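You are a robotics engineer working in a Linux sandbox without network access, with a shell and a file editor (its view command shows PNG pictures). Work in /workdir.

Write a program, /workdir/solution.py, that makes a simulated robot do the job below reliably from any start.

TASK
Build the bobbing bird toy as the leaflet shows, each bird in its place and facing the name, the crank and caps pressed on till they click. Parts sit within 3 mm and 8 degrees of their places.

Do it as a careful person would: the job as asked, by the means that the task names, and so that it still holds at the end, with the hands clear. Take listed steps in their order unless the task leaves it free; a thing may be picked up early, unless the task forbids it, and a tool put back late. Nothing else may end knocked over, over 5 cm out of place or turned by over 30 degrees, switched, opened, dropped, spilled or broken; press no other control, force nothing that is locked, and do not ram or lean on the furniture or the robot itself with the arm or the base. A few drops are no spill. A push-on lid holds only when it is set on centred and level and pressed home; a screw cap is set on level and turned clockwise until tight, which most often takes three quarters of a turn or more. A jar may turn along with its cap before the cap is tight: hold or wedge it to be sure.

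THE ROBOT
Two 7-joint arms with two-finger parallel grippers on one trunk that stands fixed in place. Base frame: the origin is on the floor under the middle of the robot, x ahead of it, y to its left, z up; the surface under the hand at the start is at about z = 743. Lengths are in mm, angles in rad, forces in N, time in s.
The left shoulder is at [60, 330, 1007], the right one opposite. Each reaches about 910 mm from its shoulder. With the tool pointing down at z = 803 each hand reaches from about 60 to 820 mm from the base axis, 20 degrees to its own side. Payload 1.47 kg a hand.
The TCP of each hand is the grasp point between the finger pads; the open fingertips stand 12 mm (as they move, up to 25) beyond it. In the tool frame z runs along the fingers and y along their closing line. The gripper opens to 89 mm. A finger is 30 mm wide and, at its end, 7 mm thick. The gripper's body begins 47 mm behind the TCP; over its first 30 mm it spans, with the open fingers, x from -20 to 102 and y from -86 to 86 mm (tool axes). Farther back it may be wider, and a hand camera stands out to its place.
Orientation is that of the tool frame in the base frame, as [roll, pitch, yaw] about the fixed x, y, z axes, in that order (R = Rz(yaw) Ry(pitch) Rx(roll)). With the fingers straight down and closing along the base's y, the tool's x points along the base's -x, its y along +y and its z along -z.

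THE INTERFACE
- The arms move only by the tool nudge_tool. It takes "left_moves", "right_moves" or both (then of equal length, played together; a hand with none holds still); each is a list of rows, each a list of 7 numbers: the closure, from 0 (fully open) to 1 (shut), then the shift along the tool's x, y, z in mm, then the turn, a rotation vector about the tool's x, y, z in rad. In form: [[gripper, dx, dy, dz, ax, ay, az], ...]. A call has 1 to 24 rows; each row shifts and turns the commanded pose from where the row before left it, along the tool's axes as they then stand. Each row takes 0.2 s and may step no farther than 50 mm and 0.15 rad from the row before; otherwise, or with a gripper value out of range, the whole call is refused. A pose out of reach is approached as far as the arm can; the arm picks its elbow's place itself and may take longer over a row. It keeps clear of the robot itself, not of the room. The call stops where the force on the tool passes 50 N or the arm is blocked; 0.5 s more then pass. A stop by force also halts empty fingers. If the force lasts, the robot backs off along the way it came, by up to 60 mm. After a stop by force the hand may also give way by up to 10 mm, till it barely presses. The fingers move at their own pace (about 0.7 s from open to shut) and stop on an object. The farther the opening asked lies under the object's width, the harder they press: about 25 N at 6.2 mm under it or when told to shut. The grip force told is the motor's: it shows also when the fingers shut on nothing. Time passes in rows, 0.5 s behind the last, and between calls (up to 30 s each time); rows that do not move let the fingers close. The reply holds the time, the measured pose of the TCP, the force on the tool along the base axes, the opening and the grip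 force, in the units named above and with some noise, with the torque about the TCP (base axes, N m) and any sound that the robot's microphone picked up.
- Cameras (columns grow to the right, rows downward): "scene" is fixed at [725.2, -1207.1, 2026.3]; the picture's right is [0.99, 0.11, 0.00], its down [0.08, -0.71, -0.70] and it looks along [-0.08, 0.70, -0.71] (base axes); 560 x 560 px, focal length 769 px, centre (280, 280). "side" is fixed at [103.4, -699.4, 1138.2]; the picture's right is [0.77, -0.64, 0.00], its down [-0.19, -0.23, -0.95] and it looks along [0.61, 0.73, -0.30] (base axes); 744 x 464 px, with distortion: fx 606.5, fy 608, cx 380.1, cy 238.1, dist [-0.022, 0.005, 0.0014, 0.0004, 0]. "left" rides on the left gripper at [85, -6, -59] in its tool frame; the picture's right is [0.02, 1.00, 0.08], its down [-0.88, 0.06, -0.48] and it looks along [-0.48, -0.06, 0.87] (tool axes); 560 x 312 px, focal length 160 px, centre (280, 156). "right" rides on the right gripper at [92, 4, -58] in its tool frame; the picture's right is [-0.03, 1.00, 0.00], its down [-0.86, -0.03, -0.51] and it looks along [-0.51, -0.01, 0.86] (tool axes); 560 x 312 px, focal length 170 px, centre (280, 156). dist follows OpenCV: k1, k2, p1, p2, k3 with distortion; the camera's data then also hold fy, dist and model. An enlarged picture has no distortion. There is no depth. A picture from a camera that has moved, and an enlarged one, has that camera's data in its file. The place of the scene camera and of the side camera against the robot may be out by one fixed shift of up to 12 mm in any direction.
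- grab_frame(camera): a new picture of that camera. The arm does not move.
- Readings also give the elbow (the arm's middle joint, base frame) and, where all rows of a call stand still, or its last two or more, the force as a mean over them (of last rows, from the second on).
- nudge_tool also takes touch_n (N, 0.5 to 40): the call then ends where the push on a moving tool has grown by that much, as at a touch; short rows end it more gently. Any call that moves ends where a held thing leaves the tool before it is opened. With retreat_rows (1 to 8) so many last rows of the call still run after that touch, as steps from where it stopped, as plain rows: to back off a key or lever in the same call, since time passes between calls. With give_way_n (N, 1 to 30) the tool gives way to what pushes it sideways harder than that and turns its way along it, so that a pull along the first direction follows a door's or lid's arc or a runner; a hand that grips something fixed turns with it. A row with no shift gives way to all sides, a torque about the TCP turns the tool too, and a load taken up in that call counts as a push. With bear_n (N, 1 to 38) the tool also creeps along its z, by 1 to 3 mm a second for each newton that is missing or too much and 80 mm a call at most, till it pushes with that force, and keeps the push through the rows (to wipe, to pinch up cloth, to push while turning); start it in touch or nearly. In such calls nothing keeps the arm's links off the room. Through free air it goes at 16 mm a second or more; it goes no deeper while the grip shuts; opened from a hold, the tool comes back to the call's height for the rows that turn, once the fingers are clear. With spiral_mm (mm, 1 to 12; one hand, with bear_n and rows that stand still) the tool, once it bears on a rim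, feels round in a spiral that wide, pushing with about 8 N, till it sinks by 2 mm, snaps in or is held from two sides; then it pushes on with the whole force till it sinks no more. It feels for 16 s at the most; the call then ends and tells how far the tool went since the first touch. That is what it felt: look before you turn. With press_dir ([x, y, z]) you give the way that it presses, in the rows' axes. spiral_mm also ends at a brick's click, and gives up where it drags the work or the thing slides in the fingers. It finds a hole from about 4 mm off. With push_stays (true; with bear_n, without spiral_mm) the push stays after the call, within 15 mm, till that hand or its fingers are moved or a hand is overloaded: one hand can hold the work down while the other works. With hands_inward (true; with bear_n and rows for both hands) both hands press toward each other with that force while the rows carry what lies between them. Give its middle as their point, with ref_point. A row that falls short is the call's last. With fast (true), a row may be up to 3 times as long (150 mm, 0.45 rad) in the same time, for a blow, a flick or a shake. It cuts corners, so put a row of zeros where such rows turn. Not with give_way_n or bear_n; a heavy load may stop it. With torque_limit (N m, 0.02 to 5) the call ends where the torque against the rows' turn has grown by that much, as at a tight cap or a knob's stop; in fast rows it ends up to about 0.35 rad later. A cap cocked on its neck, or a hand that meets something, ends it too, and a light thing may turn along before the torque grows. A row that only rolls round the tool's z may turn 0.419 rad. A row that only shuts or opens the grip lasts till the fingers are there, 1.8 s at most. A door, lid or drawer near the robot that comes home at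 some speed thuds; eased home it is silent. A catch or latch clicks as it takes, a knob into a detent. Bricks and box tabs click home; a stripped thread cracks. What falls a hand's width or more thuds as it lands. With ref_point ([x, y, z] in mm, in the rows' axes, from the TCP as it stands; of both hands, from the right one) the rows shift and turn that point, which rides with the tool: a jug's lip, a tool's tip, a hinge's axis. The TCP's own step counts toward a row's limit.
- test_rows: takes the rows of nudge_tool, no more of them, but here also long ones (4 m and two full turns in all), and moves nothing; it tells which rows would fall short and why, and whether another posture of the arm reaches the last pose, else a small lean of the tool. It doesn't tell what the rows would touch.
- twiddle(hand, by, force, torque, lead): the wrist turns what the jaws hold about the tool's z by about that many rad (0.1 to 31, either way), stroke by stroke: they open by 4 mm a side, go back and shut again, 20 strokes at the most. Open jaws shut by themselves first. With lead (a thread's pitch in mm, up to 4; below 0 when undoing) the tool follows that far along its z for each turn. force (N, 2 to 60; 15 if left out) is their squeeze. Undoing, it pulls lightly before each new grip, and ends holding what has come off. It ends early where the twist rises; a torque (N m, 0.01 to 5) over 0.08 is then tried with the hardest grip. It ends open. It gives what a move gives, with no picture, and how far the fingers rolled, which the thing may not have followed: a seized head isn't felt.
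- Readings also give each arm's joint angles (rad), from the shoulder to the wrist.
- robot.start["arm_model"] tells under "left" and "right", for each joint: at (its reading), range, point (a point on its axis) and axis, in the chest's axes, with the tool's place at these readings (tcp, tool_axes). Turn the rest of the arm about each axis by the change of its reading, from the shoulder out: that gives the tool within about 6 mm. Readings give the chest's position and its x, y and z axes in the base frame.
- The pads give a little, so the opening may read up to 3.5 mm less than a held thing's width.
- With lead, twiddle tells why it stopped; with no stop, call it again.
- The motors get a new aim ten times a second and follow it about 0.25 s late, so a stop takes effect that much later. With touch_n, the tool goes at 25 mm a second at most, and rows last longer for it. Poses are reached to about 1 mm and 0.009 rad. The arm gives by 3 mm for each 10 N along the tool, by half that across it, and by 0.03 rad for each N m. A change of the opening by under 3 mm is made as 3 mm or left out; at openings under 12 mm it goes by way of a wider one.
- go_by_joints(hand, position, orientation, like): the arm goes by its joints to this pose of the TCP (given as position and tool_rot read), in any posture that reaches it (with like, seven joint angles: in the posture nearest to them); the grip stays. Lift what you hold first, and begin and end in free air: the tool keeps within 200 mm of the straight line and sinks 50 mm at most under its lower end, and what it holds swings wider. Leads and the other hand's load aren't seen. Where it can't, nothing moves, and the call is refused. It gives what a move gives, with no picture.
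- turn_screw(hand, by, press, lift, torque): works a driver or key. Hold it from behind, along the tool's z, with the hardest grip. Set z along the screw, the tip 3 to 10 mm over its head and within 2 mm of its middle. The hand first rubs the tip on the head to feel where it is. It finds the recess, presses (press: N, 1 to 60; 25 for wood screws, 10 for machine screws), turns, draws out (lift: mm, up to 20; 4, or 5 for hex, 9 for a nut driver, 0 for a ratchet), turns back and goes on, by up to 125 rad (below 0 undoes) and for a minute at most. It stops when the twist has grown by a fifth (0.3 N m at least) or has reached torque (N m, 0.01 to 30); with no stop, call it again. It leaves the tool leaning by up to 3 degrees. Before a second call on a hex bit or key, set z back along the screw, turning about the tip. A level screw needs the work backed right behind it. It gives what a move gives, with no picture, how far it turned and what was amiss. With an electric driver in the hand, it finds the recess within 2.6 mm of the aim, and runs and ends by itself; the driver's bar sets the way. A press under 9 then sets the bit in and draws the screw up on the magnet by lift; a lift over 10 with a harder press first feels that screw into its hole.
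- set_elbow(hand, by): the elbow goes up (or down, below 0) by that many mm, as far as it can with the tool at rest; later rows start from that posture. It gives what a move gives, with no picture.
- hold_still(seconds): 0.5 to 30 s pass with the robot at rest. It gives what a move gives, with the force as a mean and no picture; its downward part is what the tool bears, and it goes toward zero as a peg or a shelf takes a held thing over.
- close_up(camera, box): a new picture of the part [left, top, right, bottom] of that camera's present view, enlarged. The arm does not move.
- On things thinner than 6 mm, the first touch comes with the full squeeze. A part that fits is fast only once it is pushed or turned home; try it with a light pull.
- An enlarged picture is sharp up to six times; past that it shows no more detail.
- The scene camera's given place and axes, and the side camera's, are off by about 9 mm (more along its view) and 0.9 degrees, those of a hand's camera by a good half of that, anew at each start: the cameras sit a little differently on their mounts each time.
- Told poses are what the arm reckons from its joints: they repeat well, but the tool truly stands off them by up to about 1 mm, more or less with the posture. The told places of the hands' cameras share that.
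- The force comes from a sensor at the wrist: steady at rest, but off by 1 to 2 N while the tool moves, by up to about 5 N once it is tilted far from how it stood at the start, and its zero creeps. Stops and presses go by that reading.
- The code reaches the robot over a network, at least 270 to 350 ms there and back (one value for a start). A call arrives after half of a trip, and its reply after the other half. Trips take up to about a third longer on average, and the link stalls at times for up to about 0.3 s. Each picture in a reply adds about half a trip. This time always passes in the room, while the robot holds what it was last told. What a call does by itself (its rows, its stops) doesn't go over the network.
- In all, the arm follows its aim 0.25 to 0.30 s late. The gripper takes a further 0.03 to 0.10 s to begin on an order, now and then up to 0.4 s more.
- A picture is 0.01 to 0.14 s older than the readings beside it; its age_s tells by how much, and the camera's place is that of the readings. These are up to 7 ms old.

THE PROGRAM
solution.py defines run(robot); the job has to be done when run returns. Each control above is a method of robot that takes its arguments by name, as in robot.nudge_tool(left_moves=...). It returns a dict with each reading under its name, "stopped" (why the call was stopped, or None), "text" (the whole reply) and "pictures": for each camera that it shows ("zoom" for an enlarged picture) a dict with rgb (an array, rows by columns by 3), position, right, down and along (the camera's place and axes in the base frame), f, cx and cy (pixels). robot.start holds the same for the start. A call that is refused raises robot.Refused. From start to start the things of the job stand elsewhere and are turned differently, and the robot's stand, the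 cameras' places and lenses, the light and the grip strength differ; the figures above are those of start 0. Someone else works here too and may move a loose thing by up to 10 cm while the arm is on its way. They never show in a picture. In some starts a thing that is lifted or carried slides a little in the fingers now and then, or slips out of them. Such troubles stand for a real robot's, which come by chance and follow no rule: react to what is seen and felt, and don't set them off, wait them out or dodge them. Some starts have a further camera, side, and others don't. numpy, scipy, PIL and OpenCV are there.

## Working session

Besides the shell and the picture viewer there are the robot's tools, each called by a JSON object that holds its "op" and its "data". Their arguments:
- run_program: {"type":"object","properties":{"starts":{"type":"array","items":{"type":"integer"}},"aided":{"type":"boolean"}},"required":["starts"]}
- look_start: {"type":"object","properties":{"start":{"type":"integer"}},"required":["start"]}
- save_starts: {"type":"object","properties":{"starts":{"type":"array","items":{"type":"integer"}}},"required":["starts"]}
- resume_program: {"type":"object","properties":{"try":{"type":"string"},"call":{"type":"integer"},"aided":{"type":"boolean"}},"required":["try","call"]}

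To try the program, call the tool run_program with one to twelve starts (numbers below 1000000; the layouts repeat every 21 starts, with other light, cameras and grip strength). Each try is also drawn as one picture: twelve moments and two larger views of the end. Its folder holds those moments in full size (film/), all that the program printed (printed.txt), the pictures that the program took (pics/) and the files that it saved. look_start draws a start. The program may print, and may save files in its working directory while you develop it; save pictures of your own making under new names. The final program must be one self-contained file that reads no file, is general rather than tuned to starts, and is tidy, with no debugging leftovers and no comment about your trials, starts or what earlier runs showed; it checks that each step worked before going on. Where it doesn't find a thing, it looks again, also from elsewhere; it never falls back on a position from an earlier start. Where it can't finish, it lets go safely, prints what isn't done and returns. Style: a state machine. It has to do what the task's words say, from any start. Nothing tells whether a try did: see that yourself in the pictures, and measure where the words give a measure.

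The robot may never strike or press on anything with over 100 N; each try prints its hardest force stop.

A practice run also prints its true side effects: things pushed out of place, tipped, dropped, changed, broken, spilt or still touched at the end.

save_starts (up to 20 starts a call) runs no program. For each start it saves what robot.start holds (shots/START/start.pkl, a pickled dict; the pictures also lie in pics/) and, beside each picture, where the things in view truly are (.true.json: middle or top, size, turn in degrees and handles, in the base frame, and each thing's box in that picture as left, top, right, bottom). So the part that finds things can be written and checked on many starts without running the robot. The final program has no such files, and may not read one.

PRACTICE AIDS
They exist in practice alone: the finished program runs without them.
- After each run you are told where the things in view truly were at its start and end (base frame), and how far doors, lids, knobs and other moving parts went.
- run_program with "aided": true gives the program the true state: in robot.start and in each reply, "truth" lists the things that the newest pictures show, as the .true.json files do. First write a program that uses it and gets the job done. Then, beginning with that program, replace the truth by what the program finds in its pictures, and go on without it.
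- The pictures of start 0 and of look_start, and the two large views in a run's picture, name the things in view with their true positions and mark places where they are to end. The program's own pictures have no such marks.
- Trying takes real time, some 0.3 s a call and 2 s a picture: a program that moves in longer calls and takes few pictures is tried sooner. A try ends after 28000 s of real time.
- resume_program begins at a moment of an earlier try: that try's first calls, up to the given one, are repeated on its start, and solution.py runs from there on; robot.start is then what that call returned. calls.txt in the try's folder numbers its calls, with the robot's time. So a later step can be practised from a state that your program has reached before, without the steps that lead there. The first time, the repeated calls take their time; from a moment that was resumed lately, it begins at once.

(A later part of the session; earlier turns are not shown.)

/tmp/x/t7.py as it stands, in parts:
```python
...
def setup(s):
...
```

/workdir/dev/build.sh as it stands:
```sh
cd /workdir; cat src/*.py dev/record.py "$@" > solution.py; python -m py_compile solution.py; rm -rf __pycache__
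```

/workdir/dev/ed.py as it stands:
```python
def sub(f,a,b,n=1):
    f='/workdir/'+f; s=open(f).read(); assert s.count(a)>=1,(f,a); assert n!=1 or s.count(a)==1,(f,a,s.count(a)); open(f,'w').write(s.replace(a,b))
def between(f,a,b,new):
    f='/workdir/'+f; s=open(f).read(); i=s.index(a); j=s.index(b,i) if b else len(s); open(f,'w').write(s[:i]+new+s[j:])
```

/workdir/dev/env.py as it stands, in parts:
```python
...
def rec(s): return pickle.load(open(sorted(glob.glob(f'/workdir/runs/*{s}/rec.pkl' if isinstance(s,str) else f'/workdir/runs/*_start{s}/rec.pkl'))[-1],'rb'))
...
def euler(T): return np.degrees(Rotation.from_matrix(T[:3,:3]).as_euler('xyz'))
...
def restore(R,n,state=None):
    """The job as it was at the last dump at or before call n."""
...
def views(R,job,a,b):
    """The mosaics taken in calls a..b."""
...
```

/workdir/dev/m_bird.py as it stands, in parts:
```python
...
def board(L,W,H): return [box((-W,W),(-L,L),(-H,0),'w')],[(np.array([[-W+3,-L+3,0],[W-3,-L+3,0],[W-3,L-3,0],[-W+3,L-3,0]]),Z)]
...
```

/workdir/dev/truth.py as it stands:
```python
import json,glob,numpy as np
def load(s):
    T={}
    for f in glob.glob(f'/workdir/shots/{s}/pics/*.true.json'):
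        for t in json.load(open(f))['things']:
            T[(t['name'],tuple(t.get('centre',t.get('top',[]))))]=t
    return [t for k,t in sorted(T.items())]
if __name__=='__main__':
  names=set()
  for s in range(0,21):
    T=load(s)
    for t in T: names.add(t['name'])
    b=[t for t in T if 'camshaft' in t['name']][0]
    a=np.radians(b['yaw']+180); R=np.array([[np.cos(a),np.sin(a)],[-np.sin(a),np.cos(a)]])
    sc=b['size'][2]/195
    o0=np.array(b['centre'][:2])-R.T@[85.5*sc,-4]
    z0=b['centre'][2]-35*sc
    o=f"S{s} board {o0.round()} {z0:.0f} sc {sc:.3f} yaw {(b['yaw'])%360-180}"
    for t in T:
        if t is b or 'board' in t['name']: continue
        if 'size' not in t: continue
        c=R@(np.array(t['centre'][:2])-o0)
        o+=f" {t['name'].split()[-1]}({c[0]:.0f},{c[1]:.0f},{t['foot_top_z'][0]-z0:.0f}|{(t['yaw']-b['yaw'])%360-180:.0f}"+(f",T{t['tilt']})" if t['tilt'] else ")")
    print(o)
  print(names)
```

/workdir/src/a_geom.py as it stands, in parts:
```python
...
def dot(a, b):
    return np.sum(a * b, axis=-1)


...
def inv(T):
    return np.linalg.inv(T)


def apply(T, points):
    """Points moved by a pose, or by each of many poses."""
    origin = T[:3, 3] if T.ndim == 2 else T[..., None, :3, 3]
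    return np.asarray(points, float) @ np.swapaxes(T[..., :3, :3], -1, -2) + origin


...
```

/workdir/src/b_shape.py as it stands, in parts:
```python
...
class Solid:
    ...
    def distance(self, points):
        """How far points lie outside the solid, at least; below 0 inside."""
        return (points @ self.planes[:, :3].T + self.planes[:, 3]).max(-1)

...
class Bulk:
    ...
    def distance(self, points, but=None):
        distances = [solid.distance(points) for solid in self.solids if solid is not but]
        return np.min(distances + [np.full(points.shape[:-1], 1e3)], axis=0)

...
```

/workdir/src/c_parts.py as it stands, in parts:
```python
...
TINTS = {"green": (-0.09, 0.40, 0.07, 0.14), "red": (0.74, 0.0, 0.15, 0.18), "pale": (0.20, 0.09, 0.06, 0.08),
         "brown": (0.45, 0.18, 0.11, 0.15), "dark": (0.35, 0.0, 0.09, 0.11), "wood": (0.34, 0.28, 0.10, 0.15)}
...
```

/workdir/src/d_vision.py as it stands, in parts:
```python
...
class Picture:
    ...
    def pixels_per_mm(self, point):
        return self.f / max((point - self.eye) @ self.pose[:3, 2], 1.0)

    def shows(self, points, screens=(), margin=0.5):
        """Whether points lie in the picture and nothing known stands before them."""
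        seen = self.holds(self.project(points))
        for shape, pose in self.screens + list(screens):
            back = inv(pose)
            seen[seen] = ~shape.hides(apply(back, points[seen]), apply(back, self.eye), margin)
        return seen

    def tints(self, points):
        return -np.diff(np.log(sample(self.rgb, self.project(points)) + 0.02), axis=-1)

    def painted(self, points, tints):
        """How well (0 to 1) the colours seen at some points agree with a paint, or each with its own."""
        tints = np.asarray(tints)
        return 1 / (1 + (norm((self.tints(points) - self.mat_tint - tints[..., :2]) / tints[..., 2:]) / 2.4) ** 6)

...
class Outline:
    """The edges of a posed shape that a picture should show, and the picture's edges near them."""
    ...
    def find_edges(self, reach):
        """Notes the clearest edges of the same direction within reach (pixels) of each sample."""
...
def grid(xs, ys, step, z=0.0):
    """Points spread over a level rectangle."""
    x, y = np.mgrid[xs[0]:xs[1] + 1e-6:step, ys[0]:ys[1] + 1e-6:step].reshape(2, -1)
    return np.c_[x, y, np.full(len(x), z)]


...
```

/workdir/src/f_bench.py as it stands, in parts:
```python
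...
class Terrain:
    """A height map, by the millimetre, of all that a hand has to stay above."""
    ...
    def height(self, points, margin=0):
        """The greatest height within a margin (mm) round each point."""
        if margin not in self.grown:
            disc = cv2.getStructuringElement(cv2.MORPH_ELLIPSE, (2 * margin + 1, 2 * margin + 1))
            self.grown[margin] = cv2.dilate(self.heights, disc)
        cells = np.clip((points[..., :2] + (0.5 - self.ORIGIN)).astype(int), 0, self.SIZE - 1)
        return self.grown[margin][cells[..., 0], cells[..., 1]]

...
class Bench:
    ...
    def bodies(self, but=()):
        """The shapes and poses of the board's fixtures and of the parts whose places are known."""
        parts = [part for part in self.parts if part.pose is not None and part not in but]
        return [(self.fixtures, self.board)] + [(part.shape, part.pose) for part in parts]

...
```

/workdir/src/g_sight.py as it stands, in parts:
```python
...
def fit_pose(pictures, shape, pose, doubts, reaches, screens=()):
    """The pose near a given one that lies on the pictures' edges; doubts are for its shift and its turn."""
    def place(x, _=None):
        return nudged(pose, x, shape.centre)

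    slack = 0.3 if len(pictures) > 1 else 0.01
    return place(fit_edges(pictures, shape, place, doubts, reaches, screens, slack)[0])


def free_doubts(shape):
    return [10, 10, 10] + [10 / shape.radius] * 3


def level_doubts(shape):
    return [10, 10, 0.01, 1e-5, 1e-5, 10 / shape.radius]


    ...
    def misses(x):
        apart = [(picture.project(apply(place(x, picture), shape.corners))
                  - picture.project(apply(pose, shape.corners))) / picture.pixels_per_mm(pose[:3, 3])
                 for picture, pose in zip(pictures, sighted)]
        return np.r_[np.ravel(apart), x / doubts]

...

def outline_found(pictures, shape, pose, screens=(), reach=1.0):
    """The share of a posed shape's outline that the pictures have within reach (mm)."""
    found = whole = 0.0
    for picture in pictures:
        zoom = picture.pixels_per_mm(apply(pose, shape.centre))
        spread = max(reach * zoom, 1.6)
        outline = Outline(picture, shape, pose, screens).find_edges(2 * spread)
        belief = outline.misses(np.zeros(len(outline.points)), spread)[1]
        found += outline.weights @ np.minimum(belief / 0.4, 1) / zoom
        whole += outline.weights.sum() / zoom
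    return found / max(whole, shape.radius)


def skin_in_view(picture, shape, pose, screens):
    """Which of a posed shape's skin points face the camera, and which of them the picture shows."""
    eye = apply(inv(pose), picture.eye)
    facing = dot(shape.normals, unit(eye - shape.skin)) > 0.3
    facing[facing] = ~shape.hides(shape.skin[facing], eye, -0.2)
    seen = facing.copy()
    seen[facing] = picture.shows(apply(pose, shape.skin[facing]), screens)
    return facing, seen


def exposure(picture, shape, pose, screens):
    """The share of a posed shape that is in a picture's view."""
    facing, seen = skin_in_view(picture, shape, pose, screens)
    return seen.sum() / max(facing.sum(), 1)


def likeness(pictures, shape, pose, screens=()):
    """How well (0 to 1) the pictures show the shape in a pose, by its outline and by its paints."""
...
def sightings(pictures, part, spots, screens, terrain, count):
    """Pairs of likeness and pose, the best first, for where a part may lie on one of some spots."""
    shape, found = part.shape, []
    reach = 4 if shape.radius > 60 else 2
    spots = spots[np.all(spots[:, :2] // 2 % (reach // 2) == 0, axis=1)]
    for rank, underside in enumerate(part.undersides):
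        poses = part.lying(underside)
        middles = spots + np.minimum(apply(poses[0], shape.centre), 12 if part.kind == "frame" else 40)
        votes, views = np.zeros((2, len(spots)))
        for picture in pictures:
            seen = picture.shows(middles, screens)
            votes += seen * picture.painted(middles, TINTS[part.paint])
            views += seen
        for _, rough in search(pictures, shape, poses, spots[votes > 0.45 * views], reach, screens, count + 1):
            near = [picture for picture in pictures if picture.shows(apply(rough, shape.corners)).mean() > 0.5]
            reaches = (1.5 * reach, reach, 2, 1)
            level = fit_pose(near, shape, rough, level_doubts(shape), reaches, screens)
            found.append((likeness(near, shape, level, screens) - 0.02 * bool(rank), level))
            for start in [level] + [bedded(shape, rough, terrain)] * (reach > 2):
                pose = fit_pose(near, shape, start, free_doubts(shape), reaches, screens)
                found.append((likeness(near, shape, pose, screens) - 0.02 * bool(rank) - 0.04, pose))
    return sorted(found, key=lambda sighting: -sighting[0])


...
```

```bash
    """What it costs to close or open the fingers at each of some tool poses; infinite where it can't be done."""
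    most_strain, least = (1.15, 0) if lenient else (1.0, 2)
    costs = np.full(tools.shape[:-2], np.inf)
    upright = (tools[..., 2, 2] < -0.42 + 0.08 * lenient) & (abs(tools[..., 2, 1]) < 0.58 + 0.08 * lenient)
    tools, widths = tools[upright], np.broadcast_to(widths, upright.shape)[upright].round()
    strain = np.maximum(arm.strain(tools), arm.strain(hovering(tools)))
    cost = np.where(strain < most_strain, strain ** 2 + angle_between(tools[:, :3, 2], -Z) + abs(tools[:, 2, 1]), np.inf)
    for width in np.unique(widths):
        shut, wide = arm.hand(width)[1], arm.hand(width + PLAY)[1]
        for points, margin, lift, price in ((wide[::12], least, 0, np.inf), (shut, least, 0, np.inf),
                                            (wide, least, 0, np.inf), (wide[::3], least, 25, np.inf), (wide, 5, 0, 0.4)):
            left = np.flatnonzero((widths == width) & np.isfinite(cost))
            for batch in np.array_split(left, len(left) // 500 + 1):
                cost[batch[terrain.room(apply(backed_off(tools[batch], lift), points), margin) < 1]] += price
    costs[upright] = cost
    return costs


''')
sub('src/f_bench.py',"        self.board = shift(*WORK_PLACE)\n","        self.set_board(shift(*WORK_PLACE), 1.0, unknown_height=115)\n")
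sub('dev/record.py',"(s.name, idx(s.part), s.clicked)","(s.name, idx(s.part), s.loose)")
sub('dev/record.py',"cv2.imwrite(f's{_REC.n:03d}_{j}.jpg', im)","_REC.shown = getattr(_REC, '__dict__').get('shown', 0) + 1; cv2.imwrite(f's{_REC.n:03d}_{_REC.shown:03d}.jpg', im)")
open('dev/record.py','a').write("def TEST(step): return step.name == 'red bird' and _REC.start['left_position'][0] % 1 < 0.35\n")
E
cat > dev/show.sh <<'E'
# usage: show.sh run pattern-from [n lines] : compact log
awk "/$2/{p=1} p" /workdir/runs/$1/log.txt | grep -v "${4:-^XXX}" | cut -c1-190 | sed 's/  */ /g; s/\[ /[/g; s/ \]/]/g' | head -${3:-40}
E
cat >> dev/env.py <<'E'
def SHOW(*a): pass
def DUMP(*a): pass
def TEST(*a): return False
class Replay:
    """Plays a recorded run back to the program, call by call."""
    class Refused(Exception): pass
    def __init__(s,R,n=0): s.R=R; s.start=R['start']; s.n=n
    def __getattr__(s,name):
        def call(**kw):
            nm,k,r=s.R['log'][s.n]; s.n+=1
            assert nm==name,(s.n,nm,name)
            if isinstance(r,str): raise s.Refused(r)
            return dict(r,pictures={c:dec(v) for c,v in r['pictures'].items()})
        return call
def restore(R,n,state=None):
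    """The job as it was at the last dump at or before call n."""
    key=[k for k in R['keep'] if k[0]<=n and state in(None,k[1])][-1]; K=R['keep'][key]
    job=Job(Replay(R,key[0])); b=job.bench; b.set_board(K['board'],K['scale']); b.parts=[]
    for kind,paint,pose,ih in K['parts']:
        p=Part(kind,b.scale,paint); p.pose,p.in_hand=pose,ih; b.parts.append(p)
    job.frame=b.parts[0]; P=lambda i:None if i is None else b.parts[i]
    last=[r for _,_,r in R['log'][:key[0]] if not isinstance(r,str) and 'left_position' in r][-1]
    for a,(m,tm,tint,cl,load,*_) in zip(b.arms,K['arms']): a.set_mount(m); a.mat_tint=tint; a.closure=cl; a.load=P(load); a.note(last); a.aim=a.pose
    if K['steps']:
        inv_names={v:k for k,v in BIRD_NAMES.items()}
        job.steps=building_steps(job.frame,[inv_names[s[0]] for s in K['steps'][-3:]],b.scale)
        for s,(_,i,l) in zip(job.steps,K['steps']): s.part=P(i); s.loose=l
        job.step=None if K['step'] is None else job.steps[K['step']]
    if K['hold']: h=K['hold']; job.hold=Hold(h[0],P(h[1]),b.arms[h[2]],*h[3:])
    job.goal=K['goal']; return job
def views(R,job,a,b):
    """The mosaics taken in calls a..b."""
    out=[]; n=a-1; log=R['log']
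    while n<min(b,len(log)):
        if log[n][0]!='close_up': n+=1; continue
        last=[r for _,_,r in log[:n] if not isinstance(r,str) and 'left_position' in r][-1]
        side=log[n][1]['camera']; arm=job.bench.arms[side=='right']; m=n+1; B=lambda i:np.array(log[i][1]['box'])
        while m<len(log) and log[m][0]=='close_up' and log[m][1]['camera']==side and abs((B(m)[2]-B(m)[0])-(B(n)[2]-B(n)[0]))<1e-6 and (abs(B(m)[0]-B(m-1)[2])<1e-6 or abs(B(m)[1]-B(m-1)[3])<1e-6): m+=1
        shots=[dec(log[i][2]['pictures']['zoom']) for i in range(n,m)]; w=sum(abs(B(i)[1]-B(n)[1])<1e-6 for i in range(n,m))
        tool=camera_pose(shots[0])@inv(arm.told_mount)
        p=Picture({**shots[0],'rgb':np.vstack([np.hstack([s['rgb'] for s in shots[k:k+w]]) for k in range(0,len(shots),w)])},tool@arm.mount,[(arm.hand(last[side+'_finger_gap'])[0],tool)],arm.mat_tint)
        p.n=m; p.tiles=m-n; p.side=side; p.tool=tool; out.append(p); n=m
    return out
E
sh dev/build.sh; python -m pyflakes solution.py 2>/dev/null | head; cat > /tmp/x/t8.py <<'E'
exec(open('/workdir/dev/env.py').read())
R=rec('010_start23'); job=restore(R,77,'PLAN')
for s in job.steps: s.loose=s.name in('cap','crank')
t=time.time(); print(job.plan(),time.time()-t)
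R=rec('009_start20'); job=restore(R,60,'FIND_PARTS'); V=[p for p in views(R,job,1,138) if p.tiles>1]; print([(p.n,p.tiles) for p in V])
J=restore(R,245,'PLAN'); g=J.bench.parts[5]; print(g.name,g.pose[:3,3])
ims=[]
for p in V:
    if exposure(p,g.shape,g.pose,[])>.3: print(p.n,exposure(p,g.shape,g.pose,[]),outline_found([p],g.shape,g.pose),likeness([p],g.shape,g.pose)); ims.append(draw(p,[(g.shape,g.pose)],3,size=(300,300)))
cv2.imwrite('/workdir/v/a.png',mont(ims,4))
E
python /tmp/x/t8.py; cat dev/mont.py | head -8
```

```text
hold green bird 2.0 right [   0.36   -0.93    0.     -0.     -0.     -1.    586.83 -118.74  793.46] [   0.      0.      1.    540.18 -246.37  751.21]
State.APPROACH 4.5946972370147705
[(21, 4), (27, 4), (31, 2), (46, 2), (51, 4), (54, 2), (63, 6), (70, 6), (77, 6), (83, 4), (90, 6), (97, 6), (105, 6), (112, 6), (117, 4), (125, 6), (132, 6), (137, 4)]
green bird [ 751.18 -247.34  751.57]
46 0.84375 0.3232170663260196 0.3232170663260196
51 1.0 0.6349146376461994 0.6349146376461994
54 0.9913793103448276 0.26169408793920196 0.26169408793920196
63 0.916923076923077 0.870038972297333 0.870038972297333
83 0.9744525547445255 0.8319830893611089 0.8319830893611089
90 0.8629283489096573 0.3929572834766989 0.3929572834766989
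97 1.0 0.4969774614933155 0.4969774614933155
125 1.0 0.8939468228711516 0.8939468228711516
132 1.0 0.343591701731954 0.343591701731954
137 1.0 0.29439366168556175 0.29439366168556175
import sys, cv2, numpy as np
def mont(ims, cols, scale=1.0, labels=None):
    h=max(i.shape[0] for i in ims); w=max(i.shape[1] for i in ims)
    rows=(len(ims)+cols-1)//cols
    M=np.zeros((rows*h,cols*w,3),np.uint8)
    for k,i in enumerate(ims):
        if i.ndim==2: i=np.dstack([i]*3)
        i=i.copy()
```

View /workdir/v/a.png

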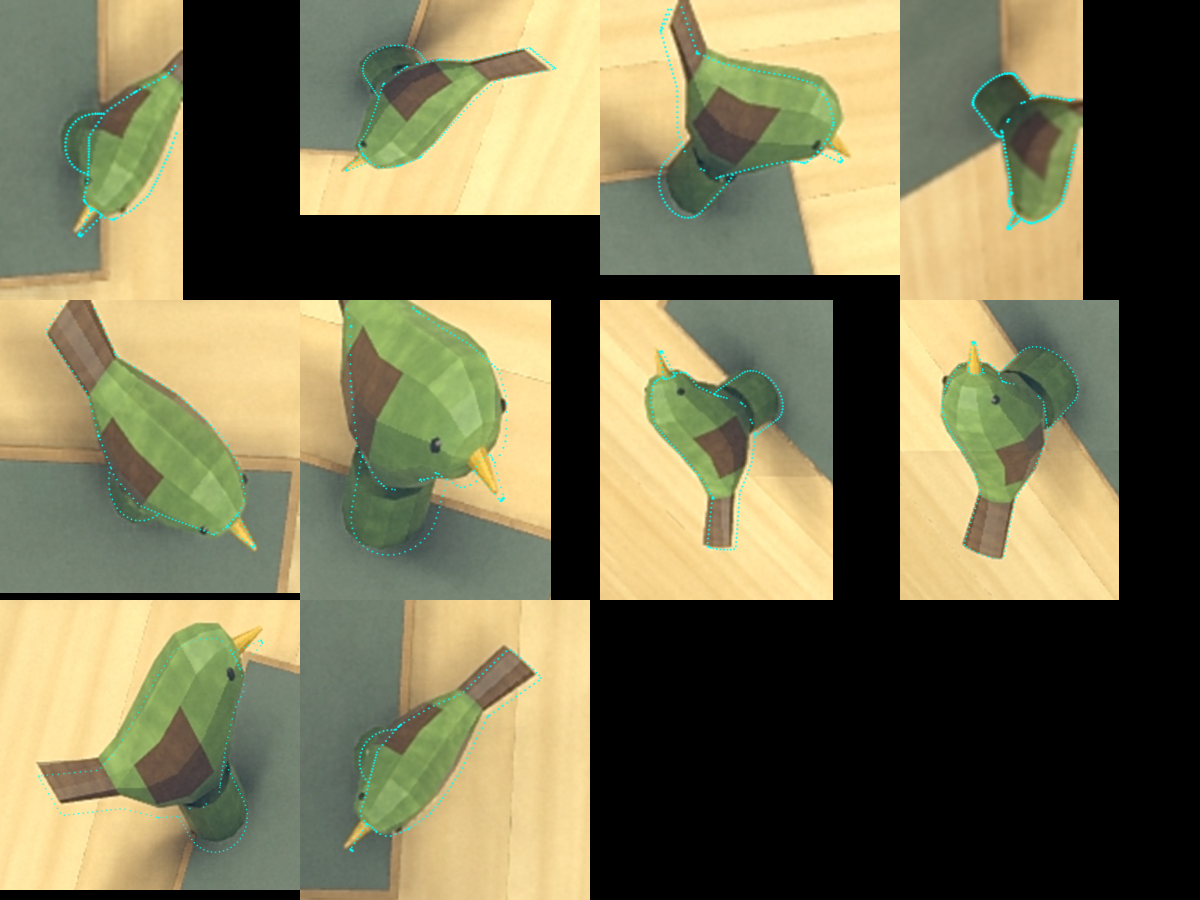

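```bash
cd /workdir && cat > /tmp/x/t8.py <<'E'
exec(open('/workdir/dev/env.py').read())
R=rec('009_start20'); J=restore(R,245,'PLAN'); g=J.bench.parts[5]
for n in (60,200):
    job=restore(R,n,'FIND_PARTS'); A=[p for p in views(R,job,1,238) if p.tiles>1]
    V=[p for p in A if exposure(p,g.shape,g.pose,[])>.3]
    q=fit_pose(V,g.shape,g.pose,free_doubts(g.shape),(6,4,2,1)); print(q[:3,3],euler(q),job.bench.board[2,3],job.bench.scale)
    for p in V:
        r=fit_pose([p],g.shape,q,level_doubts(g.shape),(4,2,1)); print('  ',p.n,p.side,round(likeness([p],g.shape,q),2),round(likeness([p],g.shape,r),2),(r-q)[:2,3].round(1),end='')
    print()
job=restore(R,60,'FIND_PARTS'); A=[p for p in views(R,job,1,138) if p.tiles>1]; b=job.bench
spots=grid((500,800),(-330,-100),2); spots[:,2]=b.floor.height(spots); print(b.floor.height(q[:3,3]),apply(inv(b.board),q[:3,3]))
for P in (A[:6],A[6:12],A[12:]):
    print([(round(s,2),p[:3,3].round()) for s,p in sightings(P,g,spots[spots[:,2]>b.board[2,3]-1],b.bodies(),b.floor,1)[:3]])
    m=q[:3,3]+[0,0,24]; print([(p.painted(m[None],TINTS['green']).round(2),(p.tints(m[None])-p.mat_tint).round(2)) for p in P if p.shows(m[None])[0]])
E
python /tmp/x/t8.py
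```

```text
[ 749.5  -247.01  753.77] [ -0.25  -0.68 -39.98] 753.4335208320316 0.9560202895833037
   46 right 0.38 0.86 [-1.   1.5]   51 right 0.71 0.86 [-0.8  0.6]   54 right 0.51 0.84 [ 1.3 -1.6]   63 left 0.48 0.82 [-0.2  5.1]   83 right 0.86 0.89 [ 0.6 -0.1]   90 right 0.49 0.84 [1.  1.7]   97 right 0.59 0.89 [-0.1 -1.4]   125 right 0.75 0.89 [-0.3 -1. ]   132 right 0.46 0.87 [ 1.5 -2.1]   137 right 0.45 0.91 [-0.9  0.9]   186 right 0.7 0.81 [-1.4 -1.4]   189 right 0.58 0.87 [-1.2  0.8]   192 right 0.86 0.88 [0.5 0.1]   218 right 0.78 0.89 [ 0.1 -0.7]   225 right 0.82 0.92 [0.6 0.6]   230 right 0.71 0.87 [-0.9  0.7]   234 right 0.86 0.87 [ 0.1 -0. ]   237 right 0.74 0.85 [-0.3  0.4]
[ 750.42 -247.58  752.25] [ -0.25  -0.74 -39.95] 753.3027914932442 0.9577440781115317
   46 right 0.35 0.86 [-0.1  2.6]   51 right 0.84 0.84 [0.5 0.5]   54 right 0.23 0.83 [ 2.9 -5.2]   63 left 0.86 0.85 [-0.6  0.7]   83 right 0.57 0.88 [ 1.1 -0.6]   90 right 0.45 0.82 [3.  1.9]   97 right 0.67 0.89 [-0.8 -1.2]   125 right 0.79 0.9 [-0.9 -0.6]   132 right 0.32 0.79 [ 1.2 -3.6]   137 right 0.36 0.89 [-0.3  2. ]   186 right 0.76 0.81 [-1.7 -0.4]   189 right 0.63 0.86 [0.5 1.5]   192 right 0.45 0.88 [ 1.4 -1.6]   218 right 0.88 0.89 [-0.4 -0.5]   225 right 0.75 0.92 [0.9 0.7]   230 right 0.87 0.86 [0.5 0.7]   234 right 0.54 0.85 [ 0. -2.]   237 right 0.67 0.85 [-0.8  0.1]
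753.43353 [ 139.55 -286.8    -1.19]
[(np.float64(0.71), array([ 748., -245.,  757.])), (np.float64(0.49), array([ 751., -248.,  753.])), (np.float64(0.26), array([ 753., -252.,  750.]))]
[(array([1.]), array([[-0.13,  0.51]], dtype=float32)), (array([0.]), array([[0.4 , 0.05]], dtype=float32)), (array([0.]), array([[0.4 , 0.05]], dtype=float32))]
[(np.float64(0.62), array([ 750., -246.,  753.])), (np.float64(0.57), array([ 749., -246.,  755.])), (np.float64(0.25), array([ 750., -256.,  753.]))]
[(array([0.]), array([[ 0.34, -0.02]], dtype=float32)), (array([0.99]), array([[-0.12,  0.54]], dtype=float32)), (array([0.99]), array([[-0.15,  0.5 ]], dtype=float32)), (array([1.]), array([[-0.07,  0.34]], dtype=float32))]
[(np.float64(0.57), array([ 750., -247.,  753.])), (np.float64(0.53), array([ 749., -247.,  755.])), (np.float64(0.33), array([ 750., -247.,  754.]))]
[(array([0.98]), array([[-0.16,  0.5 ]], dtype=float32)), (array([0.]), array([[0.39, 0.06]], dtype=float32)), (array([1.]), array([[-0.13,  0.48]], dtype=float32))]
```

```bash
cd /workdir && python - <<'E'
exec(open('dev/ed.py').read())
f='src/g_sight.py'
between(f,"def outline_found","def skin_in_view",'''def outline_found(pictures, shape, pose, screens=()):
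    """The share of a posed shape's outline that the pictures have; of several, each may be aimed a little amiss."""
    found = whole = 0.0
    for picture in pictures:
        zoom = picture.pixels_per_mm(apply(pose, shape.centre))
        spread, amiss = max(zoom, 1.6), 0.005 * picture.f * (len(pictures) > 1)
        outline = Outline(picture, shape, pose, screens).find_edges(2 * spread + amiss)
        shifts = grid((-1, 1), (-1, 1), 0.25)[:, :2]
        belief = outline.misses(amiss * shifts @ outline.across.T, spread)[1]
        found += np.max(np.minimum(belief / 0.4, 1) @ outline.weights * (1 - 0.08 * dot(shifts, shifts))) / zoom
        whole += outline.weights.sum() / zoom
    return found / max(whole, shape.radius)


''')
sub(f,"slack = 0.3 if len(pictures) > 1 else 0.01","slack = 0.6 if len(pictures) > 1 else 0.01")
sub(f,"""        votes, views = np.zeros((2, len(spots)))
        for picture in pictures:
            seen = picture.shows(middles, screens)
            votes += seen * picture.painted(middles, TINTS[part.paint])
""","""        probes = middles + np.outer((0, 16) if part.kind == "bird" else 0, Z)[:, None]
        votes, views = np.zeros((2, len(spots)))
        for picture in pictures:
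            seen = picture.shows(middles, screens)
            votes += seen * picture.painted(probes, TINTS[part.paint]).max(0)
""")
E
cat > /tmp/x/t9.py <<'E'
__name__='x'
exec(open('/tmp/x/t7.py').read())
for s in map(int,sys.argv[1:]):
    job,b,fr,k=setup(s); o=f'{s}'
    spots = grid((200, 950), (-650, 750), 2); x, y = apply(inv(b.board), spots)[:, :2].T
    spots = spots[(x > -300) & (x < 180) & (abs(y) < 440)]; spots[:, 2] = b.floor.height(spots); on=spots[:,2]>b.board[2,3]-1
    for name in dict.fromkeys(p.name for p in b.parts[1:]):
        ps=[p for p in b.parts if p.name==name]; tr=[]
        for p in ps:
            near=[v for v in job.survey if v.shows(apply(p.pose,p.shape.corners)).mean()>.5]; tr.append(likeness(near,p.shape,p.pose,b.bodies([p])))
        fa=[]
        terrain=Terrain(b.floor.heights,b.bodies()); th=np.c_[spots[:,:2],Terrain(0,b.bodies()).height(spots)]
        for pl in (spots[on],spots[~on],th[th[:,2]>0]):
            f=[0]
            if name in('deck','camshaft','red bird','green bird'): continue
            for sc,pose in sightings(job.survey,ps[0],pl,b.bodies(),terrain,1):
                skin=apply(pose,ps[0].shape.skin)
                if sum(np.mean(body.distance(apply(inv(at), skin)) < 0.5) for body, at in b.bodies()[1:])<.15: f.append(sc)
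            fa.append(max(f))
        o+=f' | {name[:5]} {100*min(tr):.0f}'+''.join(f'/{100*v:.0f}' for v in fa)
    print(o,flush=True)
E
export OMP_NUM_THREADS=1; sh dev/build.sh; (timeout 1500 python /tmp/x/t9.py 42 43 45 48 49 > /tmp/x/o1 2>&1 &  timeout 1500 python /tmp/x/t9.py 52 54 56 60 62 > /tmp/x/o2 2>&1 &) ; sleep 100; cat /tmp/x/o1 /tmp/x/o2
```

```text
(no output)
```

{"op": "run_program", "data": {"starts": [0,1,12,14,23,26,28,31]}}

```text
start 0: the simulator could not run this start; take another

start 1: the simulator could not run this start; take another

start 12: the simulator could not run this start; take another

start 14: the simulator could not run this start; take another

start 23: the simulator could not run this start; take another

start 26: the simulator could not run this start; take another

start 28: the program ran to its end; ended at 1081 s after 564 calls; force stops 0; side effects: none; picture: runs/011_start28/film.png
truly, at the start (base frame, mm): toy frame middle [646.0, 24.0, 805.0], turned -91.0 degrees; camshaft middle [788.0, 65.0, 776.0], turned 39.0 degrees; guide deck middle [545.0, 260.0, 765.0], turned -95.0 degrees; push rod middle [727.0, 324.0, 785.0], turned 166.0 degrees; whittled bird middle [814.0, -171.0, 780.0], turned -108.0 degrees; push rod middle [752.0, 285.0, 785.0], turned 95.0 degrees; whittled bird middle [718.0, -112.0, 780.0], turned 24.0 degrees; push rod middle [756.0, 235.0, 785.0], turned 95.0 degrees; whittled bird middle [699.0, -245.0, 780.0], turned 162.0 degrees; acorn cap middle [717.0, 413.0, 753.0], turned 179.0 degrees; acorn cap middle [811.0, 263.0, 765.0], turned 143.0 degrees; crank disc middle [647.0, -179.0, 775.0], turned 5.0 degrees
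truly, at the end (base frame, mm): toy frame middle [644.0, 24.0, 805.0], turned -91.0 degrees; camshaft middle [644.0, 21.0, 802.0], turned -1.0 degrees; guide deck middle [644.0, 24.0, 835.0], turned -91.0 degrees; push rod middle [643.0, -24.0, 845.0], turned 179.0 degrees; whittled bird middle [644.0, 74.0, 892.0], turned -91.0 degrees; push rod middle [644.0, 74.0, 849.0], turned 89.0 degrees; whittled bird middle [644.0, 24.0, 888.0], turned -91.0 degrees; push rod middle [644.0, 25.0, 845.0], turned 89.0 degrees; whittled bird middle [644.0, -24.0, 888.0], turned -91.0 degrees; acorn cap middle [665.0, 108.0, 854.0], turned 177.0 degrees; acorn cap middle [663.0, -60.0, 854.0], turned 113.0 degrees; crank disc middle [643.0, -85.0, 801.0], turned -1.0 degrees; duster middle [660.0, -409.0, 763.0], its own corners [[747.0, -405.0, 744.0], [639.0, -475.0, 744.0], [657.0, -361.0, 744.0], [722.0, -390.0, 782.0]], 17% lying open
rod: the left hand was stopped: stopped (left hand): the held thing left the tool; the commanded pose is now the measured one
red bird: the rod isn't where it should be
red bird: the rod isn't where it should be
green bird: the rod isn't where it should be
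The toy is built.
sim 1080 s, real 2588 s, cpu 242 s, calls 564

start 31: the program ran to its end; ended at 710 s after 394 calls; force stops 0; side effects: none; picture: runs/011_start31/film.png
truly, at the start (base frame, mm): toy frame middle [638.0, 150.0, 797.0], turned -67.0 degrees; camshaft middle [755.0, 175.0, 772.0], turned -170.0 degrees; guide deck middle [517.0, 218.0, 757.0], turned 82.0 degrees; push rod middle [689.0, 461.0, 777.0], turned -167.0 degrees; whittled bird middle [776.0, -160.0, 772.0], turned 9.0 degrees; push rod middle [676.0, 409.0, 777.0], turned -91.0 degrees; whittled bird middle [731.0, -100.0, 772.0], turned 143.0 degrees; push rod middle [706.0, 365.0, 777.0], turned -168.0 degrees; whittled bird middle [818.0, 10.0, 772.0], turned 55.0 degrees; acorn cap middle [702.0, 518.0, 757.0], turned 6.0 degrees; acorn cap middle [752.0, 365.0, 757.0], turned -53.0 degrees; crank disc middle [634.0, -56.0, 767.0], turned 10.0 degrees
truly, at the end (base frame, mm): toy frame middle [639.0, 144.0, 797.0], turned -67.0 degrees; camshaft middle [641.0, 141.0, 793.0], turned -157.0 degrees; guide deck middle [639.0, 145.0, 827.0], turned -67.0 degrees; push rod middle [640.0, 145.0, 836.0], turned -157.0 degrees; whittled bird middle [624.0, 191.0, 884.0], turned -67.0 degrees; push rod middle [658.0, 99.0, 836.0], turned -157.0 degrees; whittled bird middle [643.0, 146.0, 879.0], turned -67.0 degrees; push rod middle [621.0, 190.0, 841.0], turned -157.0 degrees; whittled bird middle [660.0, 100.0, 879.0], turned -67.0 degrees; acorn cap middle [624.0, 229.0, 846.0], turned -17.0 degrees; acorn cap middle [690.0, 75.0, 846.0], turned -72.0 degrees; crank disc middle [682.0, 44.0, 793.0], turned -157.0 degrees; duster middle [668.0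, -286.0, 755.0], its own corners [[754.0, -273.0, 736.0], [654.0, -353.0, 736.0], [661.0, -238.0, 736.0], [728.0, -261.0, 774.0]], 18% lying open
camshaft: the left hand was stopped: stopped (left hand): the held thing left the tool; the commanded pose is now the measured one
The toy is built.
sim 710 s, real 2160 s, cpu 213 s, calls 394
```

```bash
cd /workdir; ls runs | tail -10; for s in 0 1 12 14 23 26; do ls runs/011_start$s 2>&1 | head -3; done; free -m; df -h /workdir /tmp | tail -2; du -sh runs; ps aux --sort=-%cpu | head -4 | cut -c1-150; cat /tmp/x/o1 /tmp/x/o2; cat /sys/fs/cgroup/memory.max /sys/fs/cgroup/memory.events 2>/dev/null; ls -la runs/011_start28/rec.pkl; du -sh runs/011_start28/*/
```

```text
010_start26
010_start4
011_start0
011_start1
011_start12
011_start14
011_start23
011_start26
011_start28
011_start31
log.txt
pics
printed.txt
log.txt
pics
printed.txt
log.txt
pics
printed.txt
log.txt
pics
printed.txt
log.txt
pics
printed.txt
log.txt
pics
printed.txt
               total        used        free      shared  buff/cache   available
Mem:            3984         322        3705          13         161        3661
Swap:              0           0           0
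/dev/vda        252G  2.9G   79G   4% /
/dev/vda        252G  2.9G   79G   4% /
1.3G	runs
USER       PID %CPU %MEM    VSZ   RSS TTY      STAT START   TIME COMMAND
root        51  2.6  0.0      0     0 ?        S    07:46   3:58 [kswapd0]
root         1  0.4  0.3  65216 13248 ?        S<Ll 07:46   0:44 /process_api --firecracker-init --addr 0.0.0.0:2024 --max-ws-buffer-size 32768 --bloc
42 | deck 90 | camsh 86 | red b 87 | white 84/19/29/16 | green 80 | crank 89/25/37/29 | rod 86/61/55/38 | cap 91/52/33/24
52 | deck 95 | camsh 83 | red b 86 | white 81/2/27/19 | green 79 | crank 91/0/35/42 | rod 84/47/58/44 | cap 93/34/37/17
-rw-r--r-- 1 agent agent 60241284 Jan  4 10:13 runs/011_start28/rec.pkl
2.5M	runs/011_start28/film/
55M	runs/011_start28/pics/
```

```bash
cd /workdir && for s in 28 31; do echo == $s; grep -h "hold \|TROUBLE\|found\|short\|seated\|final\|heard\|AIM" runs/011_start$s/log.txt | sed 's/  */ /g; s/\[ /[/g; s/ \]/]/g' | sed -E 's/(hold [a-z ]+ [0-9.]+ [a-z]+) \[[^]]*\]/\1/; s/^ \[([0-9]+)\].*heard/\1 heard/' | grep -v "seated.* 0 \[" | cut -c1-110; done
```

```text
== 28
[58] found deck 0.91 [546.16 260.69 764.32] [-0.08 -1. 0.] [0. 0. 1.]
[58] found camshaft 0.83 [788.48 65.2 775.67] [0.99 0.13 0.07] [0.13 -0.99 -0.06]
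[58] found white bird 0.86 [717.67 -112.54 780.08] [0.91 0.41 0.] [-0. -0. 1.]
[58] found green bird 0.83 [699.06 -245.77 780.08] [-0.95 0.31 -0.] [-0. -0. 1.]
[58] found crank 0.86 [646.3 -178.7 775.23] [1. 0.08 0.] [0.08 -1. -0.]
[58] found rod 0.88 [753.06 284.81 785.13] [1. 0.07 0.] [-0. 0. 1.]
[58] found rod 0.87 [757.53 235.66 785.13] [1. 0.06 0.] [-0. -0. 1.]
[58] found rod 0.76 [727.57 324.32 785.13] [0.25 0.97 0.] [-0. 0. 1.]
[58] found cap 0.98 [811.72 263.15 765.4] [1. -0.02 0.] [-0. -0. 1.]
[58] found cap 1.0 [718.38 413.02 753.79] [1. -0.03 -0.] [0. -0. 1.]
[94] found red bird 0.81 [814.1 -171.59 780.08] [-0.31 -0.95 -0.] [0. -0. 1.]
[101] hold camshaft 1.75 left False
[116] short camshaft 0.25 [0.34 -0.06 0.25]
[121] hold crank 0.4 right False
[139] short crank -0.15 [0.6 0.13 -0.67]
168 heard': 'snap'}
[172] hold deck 0.14 left False
[186] short deck -0.51 [0.41 -0.13 -0.51]
[191] hold cap 0.5 left False
[204] short cap 8.45 [0.56 0.07 8.45]
[211] short cap 9.01 [0.66 0.2 9.01]
[217] short cap 9.08 [0.37 -0.46 9.08]
[223] short cap 9.43 [0.69 0.62 9.43]
[229] short cap 1.05 [0.84 0.7 1.05]
231 heard': 'snap'}
[232] seated cap 1 [0.84 1.1 -0.25]
[237] hold cap 1.04 left False
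[250] short cap 1.23 [-0.18 -0.15 1.23]
252 heard': 'snap'}
[253] seated cap 1 [-0.28 0.15 -0.17]
[258] hold rod 0.12 left False
267 heard': 'thud', 'stopped (left hand)': 'the held thing left the tool; the commanded pose is now the measur
[267] TROUBLE the left hand was stopped: stopped (left hand): the held thing left the tool; the commanded pose
[285] found rod 0.83 [709.6 132.75 760.57] [0. 0. -1.] [-0.13 0.99 0.]
[285] hold rod 0.36 left False
[300] short rod 0.61 [0.92 -0.19 0.61]
[305] hold rod 0.37 left False
[319] short rod 0.17 [0.52 -0.01 0.17]
[324] hold rod 4.54 left [0. 0. 1. 569.53 245.6 755.63]
[341] hold rod 0.36 left False
[358] short rod -0.59 [0.08 0.79 -0.59]
[363] hold red bird 1.07 right False
[374] TROUBLE the rod isn't where it should be
[403] hold red bird 0.71 right False
[414] TROUBLE the rod isn't where it should be
[443] hold red bird 0.72 right False
[457] short red bird -0.61 [0.42 -0.16 -0.61]
[462] hold white bird 1.19 right False
471 go_by_joints REFUSED it found no way there; nothing moved
[478] short white bird 9.43 [0.6 0.47 9.43]
[484] short white bird -1.04 [1.27 0.22 -1.04]
[489] hold green bird 0.38 right False
[500] TROUBLE the rod isn't where it should be
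[529] hold green bird 0.35 right False
[543] short green bird -0.99 [0.74 0.16 -0.99]
[561] final red bird [-0.45 -1.79 0.78] [2.33 -0.07 0.14]
[561] final white bird [-0.33 -1.36 1.24] [2.55 -0.25 -0.04]
[561] final green bird [-0.95 -1.18 0.86] [2.36 -0.27 0.27]
== 31
[54] found deck 0.97 [516.89 218.1 756.74] [0.14 0.99 0.] [-0. -0. 1.]
[54] found camshaft 0.83 [754.51 174.55 772.43] [0.98 0.17 0.06] [0.17 -0.98 0.]
[54] found red bird 0.87 [775.39 -159.97 772.43] [0.99 0.15 0.] [-0. -0. 1.]
[54] found white bird 0.86 [730.66 -100.16 772.43] [-0.8 0.59 -0.] [-0. -0. 1.]
[54] found green bird 0.82 [817.6 8.92 772.43] [0.57 0.82 0.] [-0. 0. 1.]
[54] found crank 0.92 [634.27 -56.27 767.6] [0.98 0.2 0.] [0.2 -0.98 -0.]
[54] found rod 0.91 [688.86 460.92 777.46] [0.97 0.23 0.] [-0. -0. 1.]
[54] found rod 0.9 [705.94 364.27 777.46] [0.98 0.21 0.] [0. -0. 1.]
[54] found rod 0.87 [675.51 408.33 777.46] [1. -0.02 0.] [-0. 0. 1.]
[54] found cap 1.0 [752.03 364.22 757.82] [1. 0.02 0.] [-0. -0. 1.]
[54] found cap 0.92 [702.14 517.64 757.82] [1. -0.01 0.] [-0. -0. 1.]
[54] hold camshaft 0.54 left False
[63] TROUBLE the left hand was stopped: stopped (left hand): the held thing left the tool; the commanded pose 
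[77] found camshaft 0.85 [754.23 175.3 771.72] [0.96 0.17 -0.23] [0.17 -0.98 0.]
[77] hold camshaft 1.28 left False
[91] short camshaft 0.7 [0.63 -0.47 0.7]
[96] hold crank 1.69 right False
[114] short crank -0.16 [0.1 0.22 0.52]
140 heard': 'snap'}
[145] hold deck 0.61 left False
[161] short deck 0.43 [-0.24 0.25 0.43]
[166] hold cap 0.04 left False
[178] short cap 8.64 [0.17 -0.01 8.64]
[186] short cap 2.01 [0.25 0.22 2.01]
188 heard': 'snap'}
[189] seated cap 1 [-0.15 0.12 0.41]
[194] hold cap 0.6 left False
[207] short cap 0.81 [0.21 0.16 0.81]
209 heard': 'snap'}
[210] seated cap 1 [-0.09 0.06 -0.69]
[215] hold rod 0.0 left False
[230] short rod 23.34 [-0.14 0.23 23.34]
[236] short rod 24.16 [0.53 0.25 24.16]
[242] short rod -0.04 [0.14 -0.3 -0.04]
[247] hold rod 0.0 left False
[260] short rod 0.64 [0.25 0.16 0.64]
[265] hold rod 0.01 left False
[280] short rod 1.57 [1.04 -0.63 1.57]
[285] hold red bird 2.49 right False
295 go_by_joints REFUSED it found no way there; nothing moved
296 go_by_joints REFUSED it found no way there; nothing moved
299 go_by_joints REFUSED it found no way there; nothing moved
[307] short red bird -0.96 [0.43 1.18 -0.97]
[312] hold white bird 3.0 right [0. 0. 1. 623.32 -129.04 748.09]
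[326] hold white bird 0.59 left False
[342] short white bird 0.33 [0.44 0.41 0.33]
[347] hold green bird 3.93 left [0. 0. 1. 559.5 404.27 748.09]
[361] hold green bird 0.05 left False
[376] short green bird -1.15 [0.37 0.01 -1.15]
[391] final red bird [0.22 1.18 0.54] [-1.78 -0.1 -0.19]
[391] final white bird [-0.5 0.98 0.58] [-2.11 -0.25 0.07]
[391] final green bird [-0.8 -0. 0.76] [0.39 -0.44 0.34]
```

```bash
cd /workdir && dmesg 2>/dev/null | grep -i "killed process" | tail -9 | cut -c1-170; for s in 0 1 12 14 23 26; do echo "$s: $(wc -l < runs/011_start$s/log.txt) $(tail -1 runs/011_start$s/log.txt | cut -c1-100)"; grep -h TROUBLE runs/011_start$s/log.txt | cut -c1-120; done; sh dev/show.sh 011_start28 "short crank" 70 '^  \[\|settle' | head -42; sh dev/show.sh 011_start31 "short crank" 12 '^  \[\|settle'
```

```text
0: 30 [58] found green bird 0.82 [ 740.62 -288.53  778.08] [0.03 1.   0.  ] [-0. -0.  1.]
1: 26 [55] found red bird 0.86 [809.79  93.47 765.48] [-1.    0.03 -0.  ] [-0. -0.  1.]
12: 27 [57] found red bird 0.87 [ 634.58 -396.28  785.87] [ 0.56 -0.83  0.  ] [-0.  0.  1.]
14: 24 [58] == FIND_PARTS
23: 26 [56] found camshaft 0.82 [704.35  40.16 774.15] [ 1.    0.04 -0.01] [ 0.04 -1.    0.  ]
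26: 30 [59] found green bird 0.79 [ 652.   -264.93  775.81] [0.58 0.82 0.  ] [-0.  0.  1.]
[139] short crank -0.15 [0.6 0.13 -0.67]
[140] press 8 7.5 -1.2 [-0.4 0. -0.3] [-0.2 1.2 -0.2]
[141] press 13 12.2 -1.09 [0.3 -0.3 -0.4] [-0.3 0.8 0.2]
[142] press 18 16.7 -0.68 [0.6 0. -0.2] [-0.1 0.7 0.1]
[143] press 23 18.0 4.61 [-0.4 2.8 -0.4] [-0.9 -1.8 1.]
[144] press 28 22.29 5.22 [-0.7 2.5 -0.6] [-1.7 -2.7 -0.2]
[145] seated crank 0 [-0.4 2.43 -1.27]
[145] == RELEASE
[152] refit frame 0.96 [-1.61 -2.57 -0.08] [0.01 -0.01 0.38]
[153] refit crank 1.0 [0.08 -5.38 1.05] [-0.27 -0.02 0.29]
[153] check crank [0.29 0.56 -0.01]
[153] == PLAN
[153] == PRESS
[158] refit frame 0.95 [0.72 0.08 -0.49] [0.01 0.11 0.04]
[165] press 8 8.1 -1.1 [0.1 0.2 0.] [-0.2 1.3 0.3]
[166] press 13 12.4 -0.9 [-0.2 0.1 0.] [-0.5 1. 0.5]
[167] press 18 17.81 -0.59 [0.2 0.3 -0.1] [-0.6 0.9 0.6]
[168] press 23 20.5 0.51 [0.3 1.3 0.5] [-0.3 0.8 0.6]
[172] == PLAN
[172] == PLAN
[172] hold deck 0.14 left [1. -0.08 -0. -0. -0. -1. 546.16 260.69 780.76] False
[172] == APPROACH
[176] refit deck 0.98 [-0.24 -0.45 -0.] [0. -0. -0.07]
[176] == GRASP
[177] grasp [-0.59 -0.34 -1.06]
[180] in hand deck 0.97 0.46 [-0.27 0.27 0.4] [-0.41 -0.09 -0.02]
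[180] == CARRY
[182] refit frame 0.93 [-0.38 1.96 0.45] [0.03 -0.14 0.39]
[182] == LINE_UP
[183] in hand deck 0.92 0.46 [0.01 0.1 0.01] [0.22 0.01 -0.02]
[183] == INSERT
[186] short deck -0.51 [0.41 -0.13 -0.51]
[186] seated deck 0 [0.41 -0.13 -0.51]
[186] == RELEASE
[190] refit frame 0.94 [0.05 0.07 -0.12] [0.03 0.01 -0.14]
[191] refit deck 0.97 [-0.03 -0.18 0.33] [0.16 -0.04 0.02]
[191] check deck [0.2 0.11 0.04]
[191] == PLAN
[191] == PLAN
[191] hold cap 0.5 left [0.97 0.23 -0. -0. 0. -1. 715.9 423.74 772.69] False
[191] == APPROACH
[194] refit cap 0.99 [-1.13 0.7 0.] [0. 0. 0.]
[114] short crank -0.16 [0.1 0.22 0.52]
[115] press 8 7.22 -0.84 [0.4 -0.5 0.3] [-0.1 0.2 -0.2]
[116] press 13 12.63 -0.44 [1. -1.1 0.1] [0.1 -1. -0.2]
[117] press 18 15.49 0.84 [0.2 0. 0.3] [-0.5 -1.2 -0.1]
[118] press 23 16.36 7.01 [-1.3 3. 0.6] [0.6 -3.8 -0.1]
[119] seated crank 0 [-0.5 2.82 1.32]
[119] == RELEASE
[126] refit frame 0.95 [0.66 -4.38 0.22] [0. -0.03 0.4]
[127] refit crank 1.0 [2.53 -7.41 -1.37] [-0.37 -0.01 -0.08]
[127] check crank [0.57 0.46 0.04]
[127] == PLAN
[127] == PRESS
```

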